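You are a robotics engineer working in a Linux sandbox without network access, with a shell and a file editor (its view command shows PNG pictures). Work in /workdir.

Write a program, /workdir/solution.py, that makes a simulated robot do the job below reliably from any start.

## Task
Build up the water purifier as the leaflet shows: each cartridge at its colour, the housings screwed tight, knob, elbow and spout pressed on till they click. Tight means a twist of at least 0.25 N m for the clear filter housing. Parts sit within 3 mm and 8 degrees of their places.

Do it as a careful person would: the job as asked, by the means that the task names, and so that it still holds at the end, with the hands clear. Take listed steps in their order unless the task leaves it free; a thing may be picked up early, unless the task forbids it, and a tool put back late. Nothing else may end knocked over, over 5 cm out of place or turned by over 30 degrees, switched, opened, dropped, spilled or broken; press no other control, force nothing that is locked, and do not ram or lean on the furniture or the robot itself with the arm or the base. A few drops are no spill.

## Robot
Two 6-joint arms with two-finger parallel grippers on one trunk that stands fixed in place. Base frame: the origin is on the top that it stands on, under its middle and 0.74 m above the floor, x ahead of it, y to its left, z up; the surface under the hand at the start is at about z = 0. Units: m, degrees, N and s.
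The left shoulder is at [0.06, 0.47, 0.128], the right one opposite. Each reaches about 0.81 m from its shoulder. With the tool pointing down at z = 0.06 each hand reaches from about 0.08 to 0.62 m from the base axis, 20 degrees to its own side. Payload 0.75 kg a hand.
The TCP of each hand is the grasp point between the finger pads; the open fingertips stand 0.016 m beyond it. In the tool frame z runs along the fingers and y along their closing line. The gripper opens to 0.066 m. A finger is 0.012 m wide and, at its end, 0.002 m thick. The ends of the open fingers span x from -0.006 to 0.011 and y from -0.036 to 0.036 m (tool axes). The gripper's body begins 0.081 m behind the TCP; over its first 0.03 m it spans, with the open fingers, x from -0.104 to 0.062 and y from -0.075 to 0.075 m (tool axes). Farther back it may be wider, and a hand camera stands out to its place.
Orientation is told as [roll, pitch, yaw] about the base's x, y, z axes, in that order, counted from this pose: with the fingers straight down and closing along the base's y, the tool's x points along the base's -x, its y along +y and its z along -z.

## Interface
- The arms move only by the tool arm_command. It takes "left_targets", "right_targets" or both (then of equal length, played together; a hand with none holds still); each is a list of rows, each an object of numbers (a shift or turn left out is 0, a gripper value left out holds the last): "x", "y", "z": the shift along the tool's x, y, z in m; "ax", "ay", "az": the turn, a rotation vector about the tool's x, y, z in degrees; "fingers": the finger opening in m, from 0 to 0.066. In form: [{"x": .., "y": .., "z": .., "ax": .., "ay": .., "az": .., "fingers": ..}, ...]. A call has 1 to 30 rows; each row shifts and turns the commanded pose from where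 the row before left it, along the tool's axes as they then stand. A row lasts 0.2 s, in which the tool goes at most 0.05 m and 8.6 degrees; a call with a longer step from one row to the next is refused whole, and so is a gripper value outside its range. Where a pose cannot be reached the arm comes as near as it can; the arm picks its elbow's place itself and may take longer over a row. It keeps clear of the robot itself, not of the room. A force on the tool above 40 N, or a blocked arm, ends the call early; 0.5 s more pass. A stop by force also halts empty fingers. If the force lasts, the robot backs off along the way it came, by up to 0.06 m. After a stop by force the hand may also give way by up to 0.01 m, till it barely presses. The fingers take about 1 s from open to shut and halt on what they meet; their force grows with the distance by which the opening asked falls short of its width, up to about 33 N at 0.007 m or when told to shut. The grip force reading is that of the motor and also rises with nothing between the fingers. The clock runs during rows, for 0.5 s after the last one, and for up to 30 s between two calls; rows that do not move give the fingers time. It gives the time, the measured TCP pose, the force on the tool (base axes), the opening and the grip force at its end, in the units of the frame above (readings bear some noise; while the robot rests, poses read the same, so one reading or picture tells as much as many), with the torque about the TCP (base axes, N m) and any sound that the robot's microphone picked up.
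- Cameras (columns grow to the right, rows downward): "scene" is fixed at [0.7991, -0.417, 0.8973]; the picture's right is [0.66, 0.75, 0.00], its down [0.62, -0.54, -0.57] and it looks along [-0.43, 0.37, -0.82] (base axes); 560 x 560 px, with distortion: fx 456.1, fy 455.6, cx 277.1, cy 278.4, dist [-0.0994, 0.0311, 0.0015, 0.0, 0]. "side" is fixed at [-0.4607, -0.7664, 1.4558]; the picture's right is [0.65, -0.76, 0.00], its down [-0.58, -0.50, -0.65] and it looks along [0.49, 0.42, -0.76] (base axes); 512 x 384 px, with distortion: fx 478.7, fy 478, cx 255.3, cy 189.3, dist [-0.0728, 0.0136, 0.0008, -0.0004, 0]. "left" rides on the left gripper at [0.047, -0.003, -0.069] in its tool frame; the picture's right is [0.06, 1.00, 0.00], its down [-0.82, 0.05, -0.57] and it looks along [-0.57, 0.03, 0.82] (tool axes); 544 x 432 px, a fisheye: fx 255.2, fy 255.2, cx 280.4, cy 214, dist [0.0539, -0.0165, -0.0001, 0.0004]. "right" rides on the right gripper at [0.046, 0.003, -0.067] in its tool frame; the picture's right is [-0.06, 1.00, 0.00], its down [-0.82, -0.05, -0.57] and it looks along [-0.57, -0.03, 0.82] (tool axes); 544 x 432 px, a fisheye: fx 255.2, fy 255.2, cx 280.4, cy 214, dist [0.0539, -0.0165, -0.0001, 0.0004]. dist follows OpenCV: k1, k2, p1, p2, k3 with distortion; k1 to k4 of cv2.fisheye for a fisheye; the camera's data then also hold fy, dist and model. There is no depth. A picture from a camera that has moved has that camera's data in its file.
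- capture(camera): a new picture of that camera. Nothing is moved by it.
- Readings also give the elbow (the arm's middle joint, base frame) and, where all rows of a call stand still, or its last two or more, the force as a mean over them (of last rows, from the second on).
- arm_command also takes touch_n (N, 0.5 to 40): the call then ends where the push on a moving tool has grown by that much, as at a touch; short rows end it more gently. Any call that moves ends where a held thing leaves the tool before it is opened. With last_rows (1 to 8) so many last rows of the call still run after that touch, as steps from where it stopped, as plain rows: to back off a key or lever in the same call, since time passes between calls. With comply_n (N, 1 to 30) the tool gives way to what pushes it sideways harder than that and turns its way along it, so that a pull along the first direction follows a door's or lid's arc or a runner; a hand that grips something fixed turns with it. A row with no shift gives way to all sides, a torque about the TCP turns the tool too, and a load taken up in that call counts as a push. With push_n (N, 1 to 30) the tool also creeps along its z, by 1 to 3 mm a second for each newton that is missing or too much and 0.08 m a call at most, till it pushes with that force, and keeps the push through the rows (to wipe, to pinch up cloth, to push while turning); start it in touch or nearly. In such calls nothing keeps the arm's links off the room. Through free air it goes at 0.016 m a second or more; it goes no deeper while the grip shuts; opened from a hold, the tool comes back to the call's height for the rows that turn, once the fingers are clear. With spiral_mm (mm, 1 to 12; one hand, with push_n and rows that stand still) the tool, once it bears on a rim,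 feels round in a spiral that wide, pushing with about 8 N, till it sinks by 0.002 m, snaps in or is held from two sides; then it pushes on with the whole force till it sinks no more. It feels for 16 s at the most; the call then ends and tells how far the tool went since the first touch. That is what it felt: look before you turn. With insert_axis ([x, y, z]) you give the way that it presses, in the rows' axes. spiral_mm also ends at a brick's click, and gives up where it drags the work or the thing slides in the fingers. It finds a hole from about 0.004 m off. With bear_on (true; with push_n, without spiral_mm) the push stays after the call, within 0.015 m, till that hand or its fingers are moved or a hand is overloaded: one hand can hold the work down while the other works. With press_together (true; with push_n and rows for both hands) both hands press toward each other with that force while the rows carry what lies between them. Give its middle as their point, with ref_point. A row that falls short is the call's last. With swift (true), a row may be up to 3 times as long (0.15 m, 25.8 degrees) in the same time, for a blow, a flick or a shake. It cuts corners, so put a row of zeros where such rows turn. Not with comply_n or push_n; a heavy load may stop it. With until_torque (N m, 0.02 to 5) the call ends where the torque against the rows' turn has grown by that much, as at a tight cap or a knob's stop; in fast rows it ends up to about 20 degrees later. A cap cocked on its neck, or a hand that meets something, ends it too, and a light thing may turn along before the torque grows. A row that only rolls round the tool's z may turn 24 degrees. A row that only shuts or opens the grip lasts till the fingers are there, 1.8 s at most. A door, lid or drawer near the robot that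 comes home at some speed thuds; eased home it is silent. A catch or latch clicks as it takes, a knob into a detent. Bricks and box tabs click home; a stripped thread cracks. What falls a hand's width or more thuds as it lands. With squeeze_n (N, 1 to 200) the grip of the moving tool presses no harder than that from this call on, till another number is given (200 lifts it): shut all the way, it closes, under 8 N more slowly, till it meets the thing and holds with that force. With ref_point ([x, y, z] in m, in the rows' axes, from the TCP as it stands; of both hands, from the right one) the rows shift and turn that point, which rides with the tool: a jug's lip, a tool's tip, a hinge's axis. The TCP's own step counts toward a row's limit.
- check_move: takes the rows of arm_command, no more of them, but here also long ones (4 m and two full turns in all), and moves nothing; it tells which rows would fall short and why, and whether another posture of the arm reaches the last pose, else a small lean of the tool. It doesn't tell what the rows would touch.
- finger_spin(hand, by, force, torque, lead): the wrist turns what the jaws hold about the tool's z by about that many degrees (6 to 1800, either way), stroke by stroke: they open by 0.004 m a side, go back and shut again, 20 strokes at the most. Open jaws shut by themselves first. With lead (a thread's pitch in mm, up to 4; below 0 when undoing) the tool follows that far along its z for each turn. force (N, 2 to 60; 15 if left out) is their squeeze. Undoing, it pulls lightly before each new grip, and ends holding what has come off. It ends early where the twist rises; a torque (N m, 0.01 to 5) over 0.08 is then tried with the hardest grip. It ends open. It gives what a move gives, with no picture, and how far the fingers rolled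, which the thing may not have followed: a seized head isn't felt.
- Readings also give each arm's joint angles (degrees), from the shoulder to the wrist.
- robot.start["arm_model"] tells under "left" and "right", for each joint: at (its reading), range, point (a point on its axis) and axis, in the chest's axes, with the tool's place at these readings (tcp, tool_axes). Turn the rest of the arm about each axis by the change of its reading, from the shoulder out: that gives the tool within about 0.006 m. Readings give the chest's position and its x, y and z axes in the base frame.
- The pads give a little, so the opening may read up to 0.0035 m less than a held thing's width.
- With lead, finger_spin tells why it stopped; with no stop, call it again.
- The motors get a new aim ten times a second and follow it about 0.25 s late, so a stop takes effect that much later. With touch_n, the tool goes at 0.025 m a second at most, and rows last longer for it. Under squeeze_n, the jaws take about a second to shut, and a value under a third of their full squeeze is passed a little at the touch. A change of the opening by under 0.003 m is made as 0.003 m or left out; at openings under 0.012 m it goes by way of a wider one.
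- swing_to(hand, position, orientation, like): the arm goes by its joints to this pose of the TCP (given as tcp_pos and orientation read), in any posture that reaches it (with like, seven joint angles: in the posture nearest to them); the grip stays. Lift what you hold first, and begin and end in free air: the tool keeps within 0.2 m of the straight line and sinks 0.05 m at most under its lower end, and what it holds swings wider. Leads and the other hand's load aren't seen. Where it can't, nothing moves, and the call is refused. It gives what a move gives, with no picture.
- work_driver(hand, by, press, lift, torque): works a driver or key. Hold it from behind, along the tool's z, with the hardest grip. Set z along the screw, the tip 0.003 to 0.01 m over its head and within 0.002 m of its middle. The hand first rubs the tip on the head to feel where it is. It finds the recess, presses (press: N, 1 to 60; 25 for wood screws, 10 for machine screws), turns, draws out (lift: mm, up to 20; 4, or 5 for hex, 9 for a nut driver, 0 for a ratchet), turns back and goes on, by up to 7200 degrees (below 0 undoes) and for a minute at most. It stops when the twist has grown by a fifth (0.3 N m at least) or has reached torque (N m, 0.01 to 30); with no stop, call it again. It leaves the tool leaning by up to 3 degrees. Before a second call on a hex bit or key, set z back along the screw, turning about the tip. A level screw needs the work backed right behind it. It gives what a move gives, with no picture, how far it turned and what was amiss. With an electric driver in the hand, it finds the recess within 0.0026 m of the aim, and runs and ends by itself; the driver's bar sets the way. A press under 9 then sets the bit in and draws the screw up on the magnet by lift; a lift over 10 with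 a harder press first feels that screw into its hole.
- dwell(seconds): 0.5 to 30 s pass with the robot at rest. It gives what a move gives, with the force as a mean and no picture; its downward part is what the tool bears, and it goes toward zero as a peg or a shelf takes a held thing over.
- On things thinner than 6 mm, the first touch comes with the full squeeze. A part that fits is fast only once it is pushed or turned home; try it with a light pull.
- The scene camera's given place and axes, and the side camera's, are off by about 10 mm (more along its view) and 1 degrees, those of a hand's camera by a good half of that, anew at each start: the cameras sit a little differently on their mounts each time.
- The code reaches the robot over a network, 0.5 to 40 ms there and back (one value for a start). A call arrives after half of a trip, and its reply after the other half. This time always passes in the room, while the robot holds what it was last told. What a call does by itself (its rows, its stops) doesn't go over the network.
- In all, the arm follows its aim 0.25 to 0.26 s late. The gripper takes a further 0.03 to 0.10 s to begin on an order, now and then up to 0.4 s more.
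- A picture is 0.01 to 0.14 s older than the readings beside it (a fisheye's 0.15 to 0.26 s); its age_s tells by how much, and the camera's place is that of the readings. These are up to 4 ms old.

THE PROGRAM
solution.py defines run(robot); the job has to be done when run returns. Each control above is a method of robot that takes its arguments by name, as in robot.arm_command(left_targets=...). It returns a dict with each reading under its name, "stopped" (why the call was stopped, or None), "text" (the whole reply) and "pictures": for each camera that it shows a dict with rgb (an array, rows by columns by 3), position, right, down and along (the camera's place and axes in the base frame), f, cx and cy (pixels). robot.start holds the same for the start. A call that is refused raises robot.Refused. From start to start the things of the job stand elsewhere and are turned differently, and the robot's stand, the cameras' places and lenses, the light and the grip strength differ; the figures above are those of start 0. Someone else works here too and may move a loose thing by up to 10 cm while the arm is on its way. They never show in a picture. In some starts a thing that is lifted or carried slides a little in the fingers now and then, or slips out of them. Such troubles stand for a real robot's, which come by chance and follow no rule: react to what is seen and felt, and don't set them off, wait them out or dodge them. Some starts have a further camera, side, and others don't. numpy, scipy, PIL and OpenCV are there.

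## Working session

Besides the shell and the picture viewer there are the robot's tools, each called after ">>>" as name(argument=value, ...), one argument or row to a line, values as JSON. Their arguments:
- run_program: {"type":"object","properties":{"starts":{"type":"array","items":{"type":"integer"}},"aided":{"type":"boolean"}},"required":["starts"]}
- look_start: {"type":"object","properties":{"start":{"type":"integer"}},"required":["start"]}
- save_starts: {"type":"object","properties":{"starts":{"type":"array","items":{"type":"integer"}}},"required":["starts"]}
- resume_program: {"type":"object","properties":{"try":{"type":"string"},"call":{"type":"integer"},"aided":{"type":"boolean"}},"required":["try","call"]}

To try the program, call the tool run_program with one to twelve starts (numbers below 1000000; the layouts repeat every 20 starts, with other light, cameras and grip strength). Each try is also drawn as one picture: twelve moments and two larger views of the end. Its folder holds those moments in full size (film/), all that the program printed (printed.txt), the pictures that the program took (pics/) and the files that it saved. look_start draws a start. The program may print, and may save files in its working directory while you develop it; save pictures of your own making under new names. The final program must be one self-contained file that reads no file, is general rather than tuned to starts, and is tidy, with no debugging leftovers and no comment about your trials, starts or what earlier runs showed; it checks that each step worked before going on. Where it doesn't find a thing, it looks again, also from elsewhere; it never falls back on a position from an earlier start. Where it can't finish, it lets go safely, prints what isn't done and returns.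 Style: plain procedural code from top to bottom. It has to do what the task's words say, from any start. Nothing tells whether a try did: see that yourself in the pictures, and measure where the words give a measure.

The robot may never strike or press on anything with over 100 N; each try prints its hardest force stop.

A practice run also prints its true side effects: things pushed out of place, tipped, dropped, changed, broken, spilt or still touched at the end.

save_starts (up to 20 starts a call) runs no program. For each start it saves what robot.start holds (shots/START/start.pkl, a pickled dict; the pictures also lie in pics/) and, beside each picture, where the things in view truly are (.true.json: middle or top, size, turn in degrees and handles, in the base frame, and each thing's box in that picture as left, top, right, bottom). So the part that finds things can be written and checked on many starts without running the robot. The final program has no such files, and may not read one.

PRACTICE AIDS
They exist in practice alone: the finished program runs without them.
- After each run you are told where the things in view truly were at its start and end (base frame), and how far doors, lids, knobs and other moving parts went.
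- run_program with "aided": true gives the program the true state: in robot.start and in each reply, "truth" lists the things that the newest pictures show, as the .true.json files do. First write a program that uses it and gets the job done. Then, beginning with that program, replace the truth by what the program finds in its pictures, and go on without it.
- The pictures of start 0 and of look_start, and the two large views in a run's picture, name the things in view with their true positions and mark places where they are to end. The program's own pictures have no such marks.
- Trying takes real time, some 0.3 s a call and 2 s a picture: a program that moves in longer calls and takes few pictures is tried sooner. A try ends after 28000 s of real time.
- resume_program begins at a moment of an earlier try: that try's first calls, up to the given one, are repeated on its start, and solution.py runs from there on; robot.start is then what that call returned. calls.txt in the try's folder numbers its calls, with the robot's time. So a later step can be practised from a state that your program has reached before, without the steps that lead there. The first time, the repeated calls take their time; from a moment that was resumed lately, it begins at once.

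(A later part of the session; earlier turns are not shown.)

>>> run_program(
  starts=[117,118,119,126,127],
  aided=true,
)

```text
start 117: the program ran to its end; ended at 1327 s after 1115 calls; force stops 0; side effects: none; picture: runs/055_start117/film.png
truly, at the start (base frame, m): purifier base middle [0.301, 0.052, 0.029], turned 21.0 degrees; red sealing ring middle [0.26, 0.423, 0.013], turned -90.0 degrees; white filter cartridge middle [0.448, 0.355, 0.047], turned 57.0 degrees; blue cartridge stopper middle [0.345, 0.423, 0.013], turned -90.0 degrees; red sealing ring middle [0.26, 0.335, 0.013], turned -90.0 degrees; black filter cartridge middle [0.46, 0.229, 0.047], turned -33.0 degrees; blue cartridge stopper middle [0.391, 0.294, 0.013], turned 100.0 degrees; red sealing ring middle [0.26, 0.247, 0.013], turned -90.0 degrees; orange filter cartridge middle [0.399, 0.442, 0.047], turned -14.0 degrees; blue cartridge stopper middle [0.397, 0.217, 0.013], turned 136.0 degrees; clear filter housing middle [0.408, -0.176, 0.032], turned 171.0 degrees; clear filter housing middle [0.43, -0.275, 0.061], turned -90.0 degrees; clear filter housing middle [0.433, -0.369, 0.032], turned -26.0 degrees; blue inlet elbow middle [0.353, -0.326, 0.012], turned -140.0 degrees; black flow knob middle [0.298, -0.338, 0.014], turned 106.0 degrees; swan neck spout middle [0.309, -0.205, 0.076], turned -90.0 degrees
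truly, at the end (base frame, m): purifier base middle [0.249, 0.004, 0.029], turned -4.0 degrees; red sealing ring middle [0.339, 0.024, 0.032], turned -54.0 degrees; white filter cartridge middle [0.164, 0.038, 0.087], turned -7.0 degrees; blue cartridge stopper middle [0.339, 0.025, 0.13], turned -170.0 degrees; red sealing ring middle [0.163, 0.038, 0.032], turned -67.0 degrees; black filter cartridge middle [0.251, 0.032, 0.087], turned 67.0 degrees; blue cartridge stopper middle [0.164, 0.039, 0.13], turned 21.0 degrees; red sealing ring middle [0.251, 0.032, 0.032], turned -66.0 degrees; orange filter cartridge middle [0.339, 0.024, 0.087], turned -65.0 degrees; blue cartridge stopper middle [0.251, 0.032, 0.13], turned 176.0 degrees; clear filter housing middle [0.339, 0.025, 0.091], turned -144.0 degrees; clear filter housing middle [0.164, 0.038, 0.091], turned -54.0 degrees; clear filter housing middle [0.251, 0.031, 0.091], turned -84.0 degrees; blue inlet elbow middle [0.133, -0.043, 0.048], turned -4.0 degrees; black flow knob middle [0.246, -0.04, 0.044], turned 132.0 degrees; swan neck spout middle [0.355, -0.071, 0.095], turned -5.0 degrees
knob: it is no longer where it was seen
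The purifier is built up.

start 118: the program ran to its end; ended at 1475 s after 1246 calls; force stops 0; side effects: none; picture: runs/055_start118/film.png
truly, at the start (base frame, m): purifier base middle [0.337, 0.069, 0.029], turned 5.0 degrees; red sealing ring middle [0.26, 0.423, 0.013], turned -90.0 degrees; white filter cartridge middle [0.402, 0.351, 0.047], turned 28.0 degrees; blue cartridge stopper middle [0.374, 0.442, 0.013], turned -146.0 degrees; red sealing ring middle [0.26, 0.335, 0.013], turned -90.0 degrees; black filter cartridge middle [0.43, 0.247, 0.047], turned -90.0 degrees; blue cartridge stopper middle [0.336, 0.345, 0.013], turned 17.0 degrees; red sealing ring middle [0.26, 0.247, 0.013], turned -90.0 degrees; orange filter cartridge middle [0.461, 0.439, 0.047], turned 156.0 degrees; blue cartridge stopper middle [0.327, 0.236, 0.013], turned -36.0 degrees; clear filter housing middle [0.416, -0.166, 0.032], turned -6.0 degrees; clear filter housing middle [0.415, -0.274, 0.032], turned 8.0 degrees; clear filter housing middle [0.417, -0.364, 0.032], turned -3.0 degrees; blue inlet elbow middle [0.337, -0.263, 0.012], turned 97.0 degrees; black flow knob middle [0.277, -0.386, 0.014], turned 66.0 degrees; swan neck spout middle [0.309, -0.205, 0.076], turned -90.0 degrees
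truly, at the end (base frame, m): purifier base middle [0.257, 0.003, 0.029], turned -3.0 degrees; red sealing ring middle [0.347, 0.026, 0.032], turned -47.0 degrees; white filter cartridge middle [0.171, 0.036, 0.087], turned -35.0 degrees; blue cartridge stopper middle [0.171, 0.036, 0.13], turned 150.0 degrees; red sealing ring middle [0.17, 0.036, 0.032], turned -78.0 degrees; black filter cartridge middle [0.258, 0.031, 0.087], turned -80.0 degrees; blue cartridge stopper middle [0.346, 0.026, 0.13], turned -60.0 degrees; red sealing ring middle [0.258, 0.03, 0.032], turned -56.0 degrees; orange filter cartridge middle [0.346, 0.026, 0.087], turned 111.0 degrees; blue cartridge stopper middle [0.258, 0.032, 0.13], turned -41.0 degrees; clear filter housing middle [0.346, 0.026, 0.091], turned -119.0 degrees; clear filter housing middle [0.258, 0.031, 0.091], turned 158.0 degrees; clear filter housing middle [0.171, 0.036, 0.091], turned -83.0 degrees; blue inlet elbow middle [0.142, -0.046, 0.048], turned -2.0 degrees; black flow knob middle [0.254, -0.041, 0.044], turned -58.0 degrees; swan neck spout middle [0.363, -0.07, 0.095], turned -7.0 degrees
The purifier is built up.

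start 119: the program ran to its end; ended at 1538 s after 1323 calls; force stops 0; side effects: none; picture: runs/055_start119/film.png
truly, at the start (base frame, m): purifier base middle [0.321, -0.088, 0.029], turned 169.0 degrees; red sealing ring middle [0.26, 0.323, 0.013], turned -90.0 degrees; white filter cartridge middle [0.462, 0.201, 0.047], turned -108.0 degrees; blue cartridge stopper middle [0.502, 0.366, 0.009], turned -67.0 degrees; red sealing ring middle [0.26, 0.235, 0.013], turned -90.0 degrees; black filter cartridge middle [0.408, 0.142, 0.047], turned -2.0 degrees; blue cartridge stopper middle [0.394, 0.198, 0.013], turned -147.0 degrees; red sealing ring middle [0.26, 0.147, 0.013], turned -90.0 degrees; orange filter cartridge middle [0.445, 0.325, 0.047], turned -99.0 degrees; blue cartridge stopper middle [0.353, 0.14, 0.013], turned -138.0 degrees; clear filter housing middle [0.386, -0.293, 0.032], turned -124.0 degrees; clear filter housing middle [0.43, -0.375, 0.061], turned -90.0 degrees; clear filter housing middle [0.414, -0.45, 0.032], turned -161.0 degrees; blue inlet elbow middle [0.328, -0.42, 0.012], turned 4.0 degrees; black flow knob middle [0.23, -0.462, 0.014], turned -54.0 degrees; swan neck spout middle [0.309, -0.305, 0.076], turned -90.0 degrees
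truly, at the end (base frame, m): purifier base middle [0.256, 0.0, 0.029], turned -3.0 degrees; red sealing ring middle [0.345, 0.023, 0.032], turned -48.0 degrees; white filter cartridge middle [0.17, 0.032, 0.087], turned 159.0 degrees; blue cartridge stopper middle [0.17, 0.032, 0.13], turned -159.0 degrees; red sealing ring middle [0.257, 0.028, 0.032], turned -64.0 degrees; black filter cartridge middle [0.257, 0.028, 0.087], turned -5.0 degrees; blue cartridge stopper middle [0.257, 0.028, 0.13], turned 120.0 degrees; red sealing ring middle [0.169, 0.032, 0.032], turned -47.0 degrees; orange filter cartridge middle [0.345, 0.023, 0.087], turned -143.0 degrees; blue cartridge stopper middle [0.345, 0.024, 0.13], turned -153.0 degrees; clear filter housing middle [0.258, 0.028, 0.091], turned -129.0 degrees; clear filter housing middle [0.345, 0.023, 0.091], turned 152.0 degrees; clear filter housing middle [0.17, 0.032, 0.091], turned -82.0 degrees; blue inlet elbow middle [0.142, -0.05, 0.048], turned -2.0 degrees; black flow knob middle [0.254, -0.044, 0.044], turned -103.0 degrees; swan neck spout middle [0.365, -0.072, 0.095], turned -3.0 degrees
housing 1: it does not go into its place
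The purifier is built up.

start 126: the program ran to its end; ended at 1622 s after 1367 calls; force stops 0; side effects: none; picture: runs/055_start126/film.png
truly, at the start (base frame, m): purifier base middle [0.339, 0.031, 0.029], turned -95.0 degrees; red sealing ring middle [0.26, 0.423, 0.013], turned -90.0 degrees; white filter cartridge middle [0.409, 0.321, 0.047], turned -92.0 degrees; blue cartridge stopper middle [0.358, 0.435, 0.013], turned -2.0 degrees; red sealing ring middle [0.26, 0.335, 0.013], turned -90.0 degrees; black filter cartridge middle [0.453, 0.241, 0.047], turned -173.0 degrees; blue cartridge stopper middle [0.34, 0.356, 0.013], turned 11.0 degrees; red sealing ring middle [0.26, 0.247, 0.013], turned -90.0 degrees; orange filter cartridge middle [0.427, 0.399, 0.047], turned -48.0 degrees; blue cartridge stopper middle [0.462, 0.089, 0.009], turned 4.0 degrees; clear filter housing middle [0.43, -0.187, 0.061], turned -90.0 degrees; clear filter housing middle [0.444, -0.313, 0.032], turned -119.0 degrees; clear filter housing middle [0.334, -0.482, 0.028], turned -8.0 degrees; blue inlet elbow middle [0.368, -0.315, 0.012], turned -35.0 degrees; black flow knob middle [0.298, -0.365, 0.014], turned 134.0 degrees; swan neck spout middle [0.309, -0.205, 0.076], turned -90.0 degrees
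truly, at the end (base frame, m): purifier base middle [0.25, 0.004, 0.029], turned -7.0 degrees; red sealing ring middle [0.34, 0.021, 0.032], turned -53.0 degrees; white filter cartridge middle [0.166, 0.043, 0.087], turned -99.0 degrees; blue cartridge stopper middle [0.34, 0.021, 0.13], turned -102.0 degrees; red sealing ring middle [0.253, 0.032, 0.032], turned -66.0 degrees; black filter cartridge middle [0.253, 0.032, 0.087], turned 106.0 degrees; blue cartridge stopper middle [0.166, 0.043, 0.13], turned -87.0 degrees; red sealing ring middle [0.165, 0.042, 0.032], turned -67.0 degrees; orange filter cartridge middle [0.34, 0.021, 0.087], turned -86.0 degrees; blue cartridge stopper middle [0.253, 0.032, 0.13], turned 123.0 degrees; clear filter housing middle [0.166, 0.043, 0.091], turned -56.0 degrees; clear filter housing middle [0.253, 0.032, 0.091], turned -73.0 degrees; clear filter housing middle [0.341, 0.021, 0.091], turned -177.0 degrees; blue inlet elbow middle [0.132, -0.037, 0.048], turned -6.0 degrees; black flow knob middle [0.244, -0.04, 0.044], turned 96.0 degrees; swan neck spout middle [0.353, -0.076, 0.095], turned -6.0 degrees
housing 3: the robot is in its own way
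housing 3: the robot is in its own way
housing 3: stopped (right hand): the held thing left the tool; the commanded pose is now the measured one
spout: stopped in row 3 (right hand): the held thing left the tool; the commanded pose is now the measured one
The purifier is built up.

start 127: the program ran to its end; ended at 1335 s after 1142 calls; force stops 0; side effects: none; picture: runs/055_start127/film.png
truly, at the start (base frame, m): purifier base middle [0.305, -0.07, 0.029], turned 170.0 degrees; red sealing ring middle [0.26, 0.323, 0.013], turned -90.0 degrees; white filter cartridge middle [0.401, 0.249, 0.047], turned -157.0 degrees; blue cartridge stopper middle [0.337, 0.194, 0.013], turned 167.0 degrees; red sealing ring middle [0.26, 0.235, 0.013], turned -90.0 degrees; black filter cartridge middle [0.43, 0.147, 0.047], turned -90.0 degrees; blue cartridge stopper middle [0.328, 0.262, 0.013], turned 52.0 degrees; red sealing ring middle [0.26, 0.147, 0.013], turned -90.0 degrees; orange filter cartridge middle [0.464, 0.348, 0.047], turned -36.0 degrees; blue cartridge stopper middle [0.345, 0.147, 0.013], turned -90.0 degrees; clear filter housing middle [0.43, -0.287, 0.061], turned -90.0 degrees; clear filter housing middle [0.4, -0.37, 0.032], turned -26.0 degrees; clear filter housing middle [0.399, -0.451, 0.032], turned -177.0 degrees; blue inlet elbow middle [0.323, -0.4, 0.022], turned -90.0 degrees; black flow knob middle [0.295, -0.549, 0.01], turned 71.0 degrees; swan neck spout middle [0.309, -0.305, 0.076], turned -90.0 degrees
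truly, at the end (base frame, m): purifier base middle [0.251, 0.005, 0.029], turned -4.0 degrees; red sealing ring middle [0.253, 0.033, 0.032], turned -61.0 degrees; white filter cartridge middle [0.166, 0.039, 0.087], turned 152.0 degrees; blue cartridge stopper middle [0.253, 0.033, 0.13], turned 72.0 degrees; red sealing ring middle [0.34, 0.026, 0.032], turned -48.0 degrees; black filter cartridge middle [0.253, 0.033, 0.087], turned -79.0 degrees; blue cartridge stopper middle [0.34, 0.027, 0.13], turned 62.0 degrees; red sealing ring middle [0.165, 0.039, 0.032], turned -61.0 degrees; orange filter cartridge middle [0.341, 0.026, 0.087], turned -71.0 degrees; blue cartridge stopper middle [0.166, 0.039, 0.13], turned -80.0 degrees; clear filter housing middle [0.165, 0.039, 0.091], turned -54.0 degrees; clear filter housing middle [0.341, 0.026, 0.091], turned -154.0 degrees; clear filter housing middle [0.253, 0.033, 0.091], turned -98.0 degrees; blue inlet elbow middle [0.135, -0.043, 0.048], turned -4.0 degrees; black flow knob middle [0.248, -0.039, 0.044], turned 36.0 degrees; swan neck spout middle [0.358, -0.07, 0.095], turned -4.0 degrees
The purifier is built up.
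```

```bash
cd /workdir && rm -rf src_bak_055 && cp -r src src_bak_055; grep "===== housing 3" -A42 runs/055_start126/out.txt | cut -c1-190; grep "===== spout" -A12 runs/055_start126/out.txt | cut -c1-190; echo; grep "===== housing 1" -A75 runs/055_start119/out.txt | cut -c1-170
```

```text
 970.2 ===== housing 3 cpu 66 calls 693 pics 135
 979.6  examine #135 True housing [ 336.7 -481.6   27.5] y-42 t90 | err [ 1.8  1.3 -0.5] y-8.0 t90 share 0.81  
 979.6  plan right cost 3.1 final True tilts 33 60 point [ 0.  0. 60.]
 988.4   text right hand out of reach, approached as far as the arm can: row 6 (row 6: the arm would meet the robot's body; short by 0.007 m and 0.0 degrees)
 988.4 PRINT housing 3: the robot is in its own way
 997.3   base #138 (0.84, 85) 101 d [ 0.6  0.6 -0.6] 0.1
 997.3 seek base [250.5   4.7] -6.7 | true [249.   5.] -7
1005.8  examine #139 True housing [ 336.9 -481.7   27.8] y-13 t90 | err [ 1.4  0.7 -0.2] y-8.0 t90 share 0.81  
1005.8  plan right cost 4.9 final True tilts 33 60 point [ 0.  0. 60.]
1016.2   text right hand out of reach, approached as far as the arm can: row 6 (row 6: the arm would meet the robot's body; short by 0.007 m and 0.0 degrees)
1016.2 PRINT housing 3: the robot is in its own way
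1025.0   base #142 (0.85, 86) 101 d [-0.  -0.  -0.7] 0.1
1025.0 seek base [250.5   4.6] -6.7 | true [249.   5.] -7
1033.4  examine #143 True housing [ 336.8 -481.7   27.8] y-8 t90 | err [ 1.4  0.6 -0.2] y-8.0 t90 share 0.83  
1033.4  plan right cost 6.1 final False tilts 21 15 point [ 0.  0. 82.]
1046.6  picked #145 ('housing', 0.84, 85) housing [ 337.  -480.5   58. ] y-97 t90 | err [-1.5  0.9 -1. ] y79.0 t88 g 0.0538
1054.9   load #146 [(0.85, 33), (0.71, 29), (0.38, 23)] d [0.7 0.6 0.4] [ 0.3  0.2 -1. ]
1059.0  lined up onbase [  32.3 -272.6   47.4] t89.9 | true [  31.3 -271.2   48. ] y-159 t87 z[0.013, 0.082]
1060.6  lowered onbase [  31.8 -274.1   30.4] t89.9 | true [  31.5 -273.2   32. ] y-146 t89 z[-0.001, 0.064] F[-0.9, -0.7, 6.8] T[-0.09, 0.21, 0.16] g0.0538
1063.8  released onbase [  31.8 -274.1   30.4] t89.9 | true [  31.5 -273.2   32. ] y-145 t90 z[-0.001, 0.065]
1069.0  examine #147 True housing [ 248.2 -269.6   32.7] y-66 t88 | err [-0.3  0.7  0.7] y-152.0 t90 share 0.67  
1069.0  plan right cost 2.0 final True tilts 43 45 point [ 0.  0. 82.]
1078.9  picked #149 ('housing', 0.75, 82) housing [ 249.1 -269.8   60.5] y-55 t87 | err [ 1.6 -0.4  1.5] y-154.0 t89 g 0.0546
1080.2   ! swing_to stopped (right hand): the held thing left the tool; the commanded pose is now the measured one 
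1080.2 PRINT housing 3: stopped (right hand): the held thing left the tool; the commanded pose is now the measured one
1084.2  released onbase [  40.9 -266.9  147.8] t87.9 | true [  48.9 -275.1   32. ] y45 t90 z[0.002, 0.062]
1088.6   base #150 (0.87, 88) 101 d [ 0.1  0.  -0.6] 0.0
1088.6 seek base [250.6   4.7] -6.7 | true [249.   5.] -7
1099.0  examine #151 True housing [ 266.  -274.6   31.6] y58 t90 | err [ 0.5 -0.3 -0.4] y38.0 t90 share 0.78  
1099.0  plan right cost 2.2 final True tilts 45 45 point [ 0.  0. 82.]
1115.3  picked #153 ('housing', 0.72, 78) housing [ 265.6 -277.1   60.3] y-75 t88 | err [ 1.   0.2 -0.7] y68.0 t89 g 0.0554
1121.8   load #154 [(0.77, 62), (0.76, 61), (0.31, 22)] d [-1.   0.2  5.9] [-0.  -8.8  0. ]
1121.8   base #154 (0.0, 0) 0.0 d [0. 0. 0.] 0.0
1126.2   load #155 [(0.63, 51), (0.69, 56), (0.45, 38)] d [-0.4 -0.5  0.4] [-0.3  0.4  0.3]
1126.2   base #155 (1.0, 4) 4 d [-0.1 -1.3 -0.2] -0.3
1129.2  lined up onbase [ 87.9  26.9 203.7] t0.1 | true [ 87.3  27.8 203. ] y-91 t1 z[0.146, 0.261]
1138.8  lowered onbase [ 88.8  25.6 100.6] t0.4 | true [ 88.2  28.  101. ] y-91 t0 z[0.044, 0.158] F[-0.9, -1.4, 4.5] T[-0.3, 0.07, 0.07] g0.0554
1140.3   bear 7 [ 0.6 -1.8 -0.4] F[2.5, 6.6, 6.9] T[0.43, 0.37, -0.05] g0.0554 [0.043, 0.158]
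1144.0  released onbase [ 88.9  25.1 100.4] t0.4 | true [ 88.2  28.  101. ] y-91 t0 z[0.044, 0.158]
1151.6   base #156 (0.94, 103) 110 d [-0.3 -0.3 -0.2] -0.4
1168.1   stroke False 6 149.7 z139.8 F[-3.4, 4.6, -8.3] T[-0.01, 0.17, 0.06] g0.054 [0.042, 0.156]
1170.6   bear -9 [0.  0.1 0.1] F[-6.3, 7.6, -19.4] T[-0.18, -0.29, 0.08] g0.054 [0.042, 0.156]
1170.6   thread True z139.9 F[-6.3, 7.6, -19.4] T[-0.18, -0.29, 0.08] g0.054 [0.042, 0.156]
1425.8 ===== spout cpu 94 calls 1014 pics 179
1434.0   holders [[337.0, -301.0, 11.0], [236.0, -180.0, 11.0], [254.0, -206.0, 11.0]]
1434.0  examine #179 True spout [ 310.2 -205.2   74.2] y-90 t3 | err [-0.  -0.2 -1.8] y-90.0 t3 share 0.84  
1434.0  plan right cost 1.0 final True tilts 3 0 point [ 0.  0. 60.]
1450.1   ! arm_command stopped in row 3 (right hand): the held thing left the tool; the commanded pose is now the measured one 
1450.1 PRINT spout: stopped in row 3 (right hand): the held thing left the tool; the commanded pose is now the measured one
1454.1  released onbase [  84.1 -201.2  101.3] t2.3 | true [  56.1 -218.8   11. ] y20 t93 z[-0.001, 0.023]
1459.4   base #182 (0.88, 119) 135 d [-0.4 -0.3 -0.7] 0.5
1459.4 seek base [250.9   3.7] -6.8 | true [250.   4.] -7
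1475.8  examine #185 False spout [ 283.7 -217.8   11.4] y68 t96 | err [3.8 2.5 0.4] y13.0 t93 share 0.62  [('spout', 0.22, 47), ('spout', 0.18, 37), ('spout', 0.17, 35), ('spout', 0.18, 37),
1530.4 search #187 spou0.5:0.11@[ 284. -218.]
1545.3   holders [[337.0, -301.0, 10.0]]
1545.3  examine #205 True spout [ 284.7 -218.7   11.2] y93 t90 | err [4.9 1.6 0.2] y13.0 t93 share 0.57  

 706.9 ===== housing 1 cpu 65 calls 558 pics 126
 716.3  examine #126 True housing [ 425.6 -375.3   59.7] y0 t0 | err [-0.1  0.1 -1.3] y-90.0 t0 share 0.65  
 716.3  plan right cost 0.7 final True tilts 15 15 point [ 0.  0. 82.]
 728.2  picked #128 ('housing', 0.7, 73) housing [ 425.7 -375.7   94.9] y45 t1 | err [ 1.   0.8 33.9] y-90.0 t0 g 0.0547
 733.4   load #129 [(0.23, 20), (0.3, 27), (0.34, 31)] d [0. 0. 0.] [0. 0. 0.]
 733.4   base #129 (0.94, 73) 78 d [-0.4 -0.1 -0.2] 0.0
 738.4   load #130 [(0.23, 21), (0.25, 23), (0.36, 33)] d [0. 0. 0.] [0. 0. 0.]
 738.4   base #130 (0.88, 69) 78 d [ 0.  -0.1 -0.3] -0.0
 738.4  lined up onbase [-88.1  27.7 203.3] t0.2 | true [-88.6  27.4 169. ] y-60 t0 z[0.112, 0.226]
 748.8   load #131 [(0.3, 28), (0.4, 36), (0.46, 41), (0.28, 23), (0.26, 22), (0.44, 39), (0.48, 43)] d [0. 0. 0.] [0. 0. 0.]
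 748.8   base #131 (0.89, 70) 79 d [ 0.  -0.2 -0.1] -0.3
 754.0   load #132 [(0.28, 24), (0.36, 33), (0.44, 40)] d [0. 0. 0.] [0. 0. 0.]
 754.0   base #132 (0.88, 69) 78 d [ 0.1 -0.2 -0.3] -0.1
 754.8  lined up onbase [-88.   28.1 203. ] t0.1 | true [-88.4  24.4 170. ] y-61 t4 z[0.11, 0.229]
 763.6   load #133 [(0.26, 24), (0.31, 28), (0.34, 31), (0.28, 23), (0.24, 20), (0.39, 35), (0.43, 39)] d [0. 0. 0.] [0. 0. 0.]
 763.6   base #133 (0.89, 70) 79 d [-0.   0.2 -0.5] -0.2
 768.8   load #134 [(0.25, 21), (0.42, 37), (0.42, 38)] d [0. 0. 0.] [0. 0. 0.]
 768.8   base #134 (0.88, 68) 77 d [-0.  -0.  -0.4] -0.1
 771.2  lined up onbase [-88.   28.1 202.3] t0.1 | true [-89.2  21.4 170. ] y-61 t6 z[0.109, 0.231]
 778.3 PRINT housing 1: it does not go into its place
 787.3  released onbase [201.3 -40.1  91.1] t4.5 | true [188.2 -56.2  57. ] y-90 t0 z[0.0, 0.114]
 790.3   base #135 (0.96, 97) 101 d [-0.1  0.2  0. ] -0.2
 790.3 seek base [249.6  -2.2] -3.7 | true [254.  -2.] -3
 797.9  examine #136 True housing [ 409.8 -450.6   32.1] y14 t89 | err [ 0.2 -0.4  0.1] y-160.0 t90 share 0.78  
 797.9  plan right cost 1.8 final True tilts 44 45 point [ 0.  0. 82.]
 809.0  picked #138 ('housing', 0.87, 94) housing [ 408.3 -450.6   58.4] y19 t88 | err [-0.3 -0.3 -0.6] y-136.0 t90 g 0.0554
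 815.2   load #139 [(0.91, 68), (0.63, 47), (0.46, 32)] d [ 1.1  0.1 -1.1] [-0.1  0.1  0.1]
 815.2   base #139 (0.0, 0) 0.0 d [0. 0. 0.] 0.0
 818.3   load #140 [(0.86, 64), (0.69, 52), (0.45, 30)] d [ 0.1  0.1 -0.1] [ 0.1 -0.2 -0.1]
 818.3   base #140 (0.0, 0) 0.0 d [0. 0. 0.] 0.0
 818.3  lined up onbase [-88.2  27.3 202.4] t0.4 | true [-87.7  29.5 202. ] y-75 t2 z[0.145, 0.26]
 830.1  lowered onbase [-86.9  27.3 101.3] t0.6 | true [-88.7  29.4 101. ] y-75 t1 z[0.043, 0.158] F[1.9, -2.5, 9.2] T[-0.34, -0.05, 0.27] g0.0554
 831.7   bear 7 [ 1.7 -2.9  0. ] F[-1.0, 2.5, 7.7] T[0.39, 0.29, -0.31] g0.0554 [0.043, 0.158]
 835.3  released onbase [-87.   25.7 101. ] t1.0 | true [-87.6  28.5 101. ] y-75 t0 z[0.044, 0.158]
 843.6   base #141 (0.94, 83) 88 d [ 0.8  0.3 -0.3] 0.2
 858.8   stroke False 6 149.5 z136.8 F[-0.2, -2.2, 7.1] T[0.46, -0.16, 0.09] g0.0554 [0.041, 0.155]
 861.0   bear -9 [ 0.  -0.1  0.1] F[1.4, -1.8, -14.9] T[0.17, -0.03, -0.03] g0.0554 [0.041, 0.155]
 861.0   thread True z136.9 F[1.4, -1.8, -14.9] T[0.17, -0.03, -0.03] g0.0554 [0.041, 0.155]
 879.7   stroke False 6 149.8 z135.0 F[1.8, -8.4, 5.6] T[0.57, -0.36, 0.04] g0.0554 [0.039, 0.153]
 899.1   stroke False 6 149.3 z133.1 F[0.1, -5.0, 3.5] T[0.74, -0.47, 0.06] g0.0554 [0.036, 0.15]
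 928.7   ! arm_command stopped in row 20 (left hand): the torque grew by the amount asked; the commanded pose is now the measured one 
 928.7   twist 35.3 z131.9 F[-1.3, 3.1, 1.0] T[-0.35, 0.02, -0.04] g0.0554 [0.034, 0.148]
 929.5   twist 35.3 z131.9 F[0.5, -2.1, 1.0] T[0.01, 0.15, 0.14] g0.0554 [0.034, 0.148]
 930.2   twist 35.2 z131.9 F[0.6, -3.5, 1.9] T[0.21, 0.24, 0.19] g0.0554 [0.034, 0.148]
 930.9   twist 35.2 z131.9 F[0.0, -2.7, 2.0] T[0.27, 0.21, 0.38] g0.0554 [0.034, 0.148]
 931.6   twist 35.4 z131.9 F[-1.7, 4.9, 0.0] T[-0.31, -0.18, 0.54] g0.0554 [0.034, 0.148]
 931.6   stroke True 2 35.4 z131.9 F[-1.7, 4.9, 0.0] T[-0.31, -0.18, 0.54] g0.0554 [0.034, 0.148]
 935.6  screwed onbase [-88.  28.  91.] t0.0 | true [-88.6  28.4  91. ] y-80 t0 z[0.034, 0.148] base [250.4  -1.9] -3.5 | true [255.  -2.] -3
 936.6   base #142 (0.93, 54) 58 d [ 0.2 -0.2  0.1] -0.2
 936.6   sits True [-0.2 -0.   1.8] 0
 936.6  CONFIRMED True ('housing', 0.81, 88) onbase [-88.  28.  91.] t0.0 | true [-88.6  28.4  91. ] y-80 t0 z[0.034, 0.148]
 936.6 ===== housing 2 cpu 69 calls 712 pics 143
 946.2  examine #143 True housing [ 382.  -293.7   31.4] y120 t90 | err [ 0.6 -0.8 -0.6] y-124.0 t89 share 0.79  
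 946.2  plan right cost 6.7 final False tilts 21 15 point [ 0.  0. 60.]
 963.3  picked #145 ('housing', 0.64, 61) housing [ 381.6 -294.4   64.1] y-128 t90 | err [ 0.2 -0.5 -0.9] y-125.0 t89 g 0.0537
 965.4   load #146 [(0.86, 68), (0.55, 46), (0.37, 33)] d [-0.4 -0.  -1.4] [ 0.1 -0.4  0.6]
 969.4  lined up onbase [ 110.8 -171.9   42.8] t90.1 | true [ 109.2 -172.5   42. ] y-87 t90 z[0.003, 0.082]
 970.8  lowered onbase [ 110.5 -172.1   28.4] t90.1 | true [ 109.2 -172.5   28. ] y-87 t90 z[-0.012, 0.067] F[2.2, 1.1, 7.0] T[-0.33, 0.28, 0.14] g0.0537
 974.1  released onbase [ 110.5 -172.1   28.4] t90.1 | true [ 109.2 -172.5   28. ] y-87 t90 z[-0.012, 0.068]
 979.7  examine #147 True housing [ 350.6 -180.2   28.5] y-151 t90 | err [ 0.2 -0.3  0.5] y-90.0 t90 share 0.80  
 979.7  plan right cost 2.3 final True tilts 45 45 point [ 0.  0. 82.]
 989.2  picked #149 ('housing', 0.85, 92) housing [ 350.4 -181.5   60.3] y-171 t88 | err [ 1.  -0.6  2.3] y-87.0 t86 g 0.0544
 996.1   load #150 [(0.74, 57), (0.67, 52), (0.41, 30)] d [-1.1 -0.2 -0.4] [ 0.  -2.4 -0. ]
 996.1   base #150 (0.0, 0) 0.0 d [0. 0. 0.] 0.0
1001.4   load #151 [(0.79, 62), (0.58, 45), (0.36, 30)] d [ 0.1  0.1 -0.1] [-0.  -0.4  0. ]
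1001.4   base #151 (1.0, 3) 3 d [ 0.2 -1.2 -0.2] 0.3
1004.3  lined up onbase [  0.2  26.4 203.3] t0.4 | true [ -0.5  28.  203. ] y-122 t1 z[0.145, 0.26]
1014.5  lowered onbase [  0.7  26.7 101.8] t0.1 | true [ -0.5  28.  101. ] y-122 t0 z[0.044, 0.158] F[-0.4, -3.0, 8.0] T[-0.56, 0.11, 0.21] g0.0544
1016.0   bear 7 [ 1.1 -1.1  0.8] F[2.5, 6.1, 12.4] T[0.08, 1.04, 0.12] g0.0544 [0.043, 0.158]
1019.8  released onbase [  0.8  26.4 101.6] t0.7 | true [ -0.5  28.  101. ] y-123 t0 z[0.044, 0.158]
1026.6   base #152 (0.87, 93) 107 d [ 0.2 -0.  -0.5] 0.1
1042.0   stroke False 6 149.0 z137.7 F[2.2, -4.8, 11.1] T[0.31, -0.03, 0.07] g0.0554 [0.041, 0.155]
1044.3   bear -9 [-0.1  0.   0.2] F[-3.9, 9.6, -20.2] T[-0.4, -0.07, 0.04] g0.0554 [0.041, 0.155]
1044.3   thread True z137.9 F[-3.9, 9.6, -20.2] T[-0.4, -0.07, 0.04] g0.0554 [0.041, 0.155]
1064.4   stroke False 6 149.3 z135.1 F[4.1, -10.1, 12.0] T[0.57, 0.2, 0.07] g0.0554 [0.038, 0.153]
1085.2   stroke False 6 149.4 z131.7 F[-4.3, 9.5, 3.4] T[0.36, -0.42, 0.07] g0.0554 [0.036, 0.15]
```

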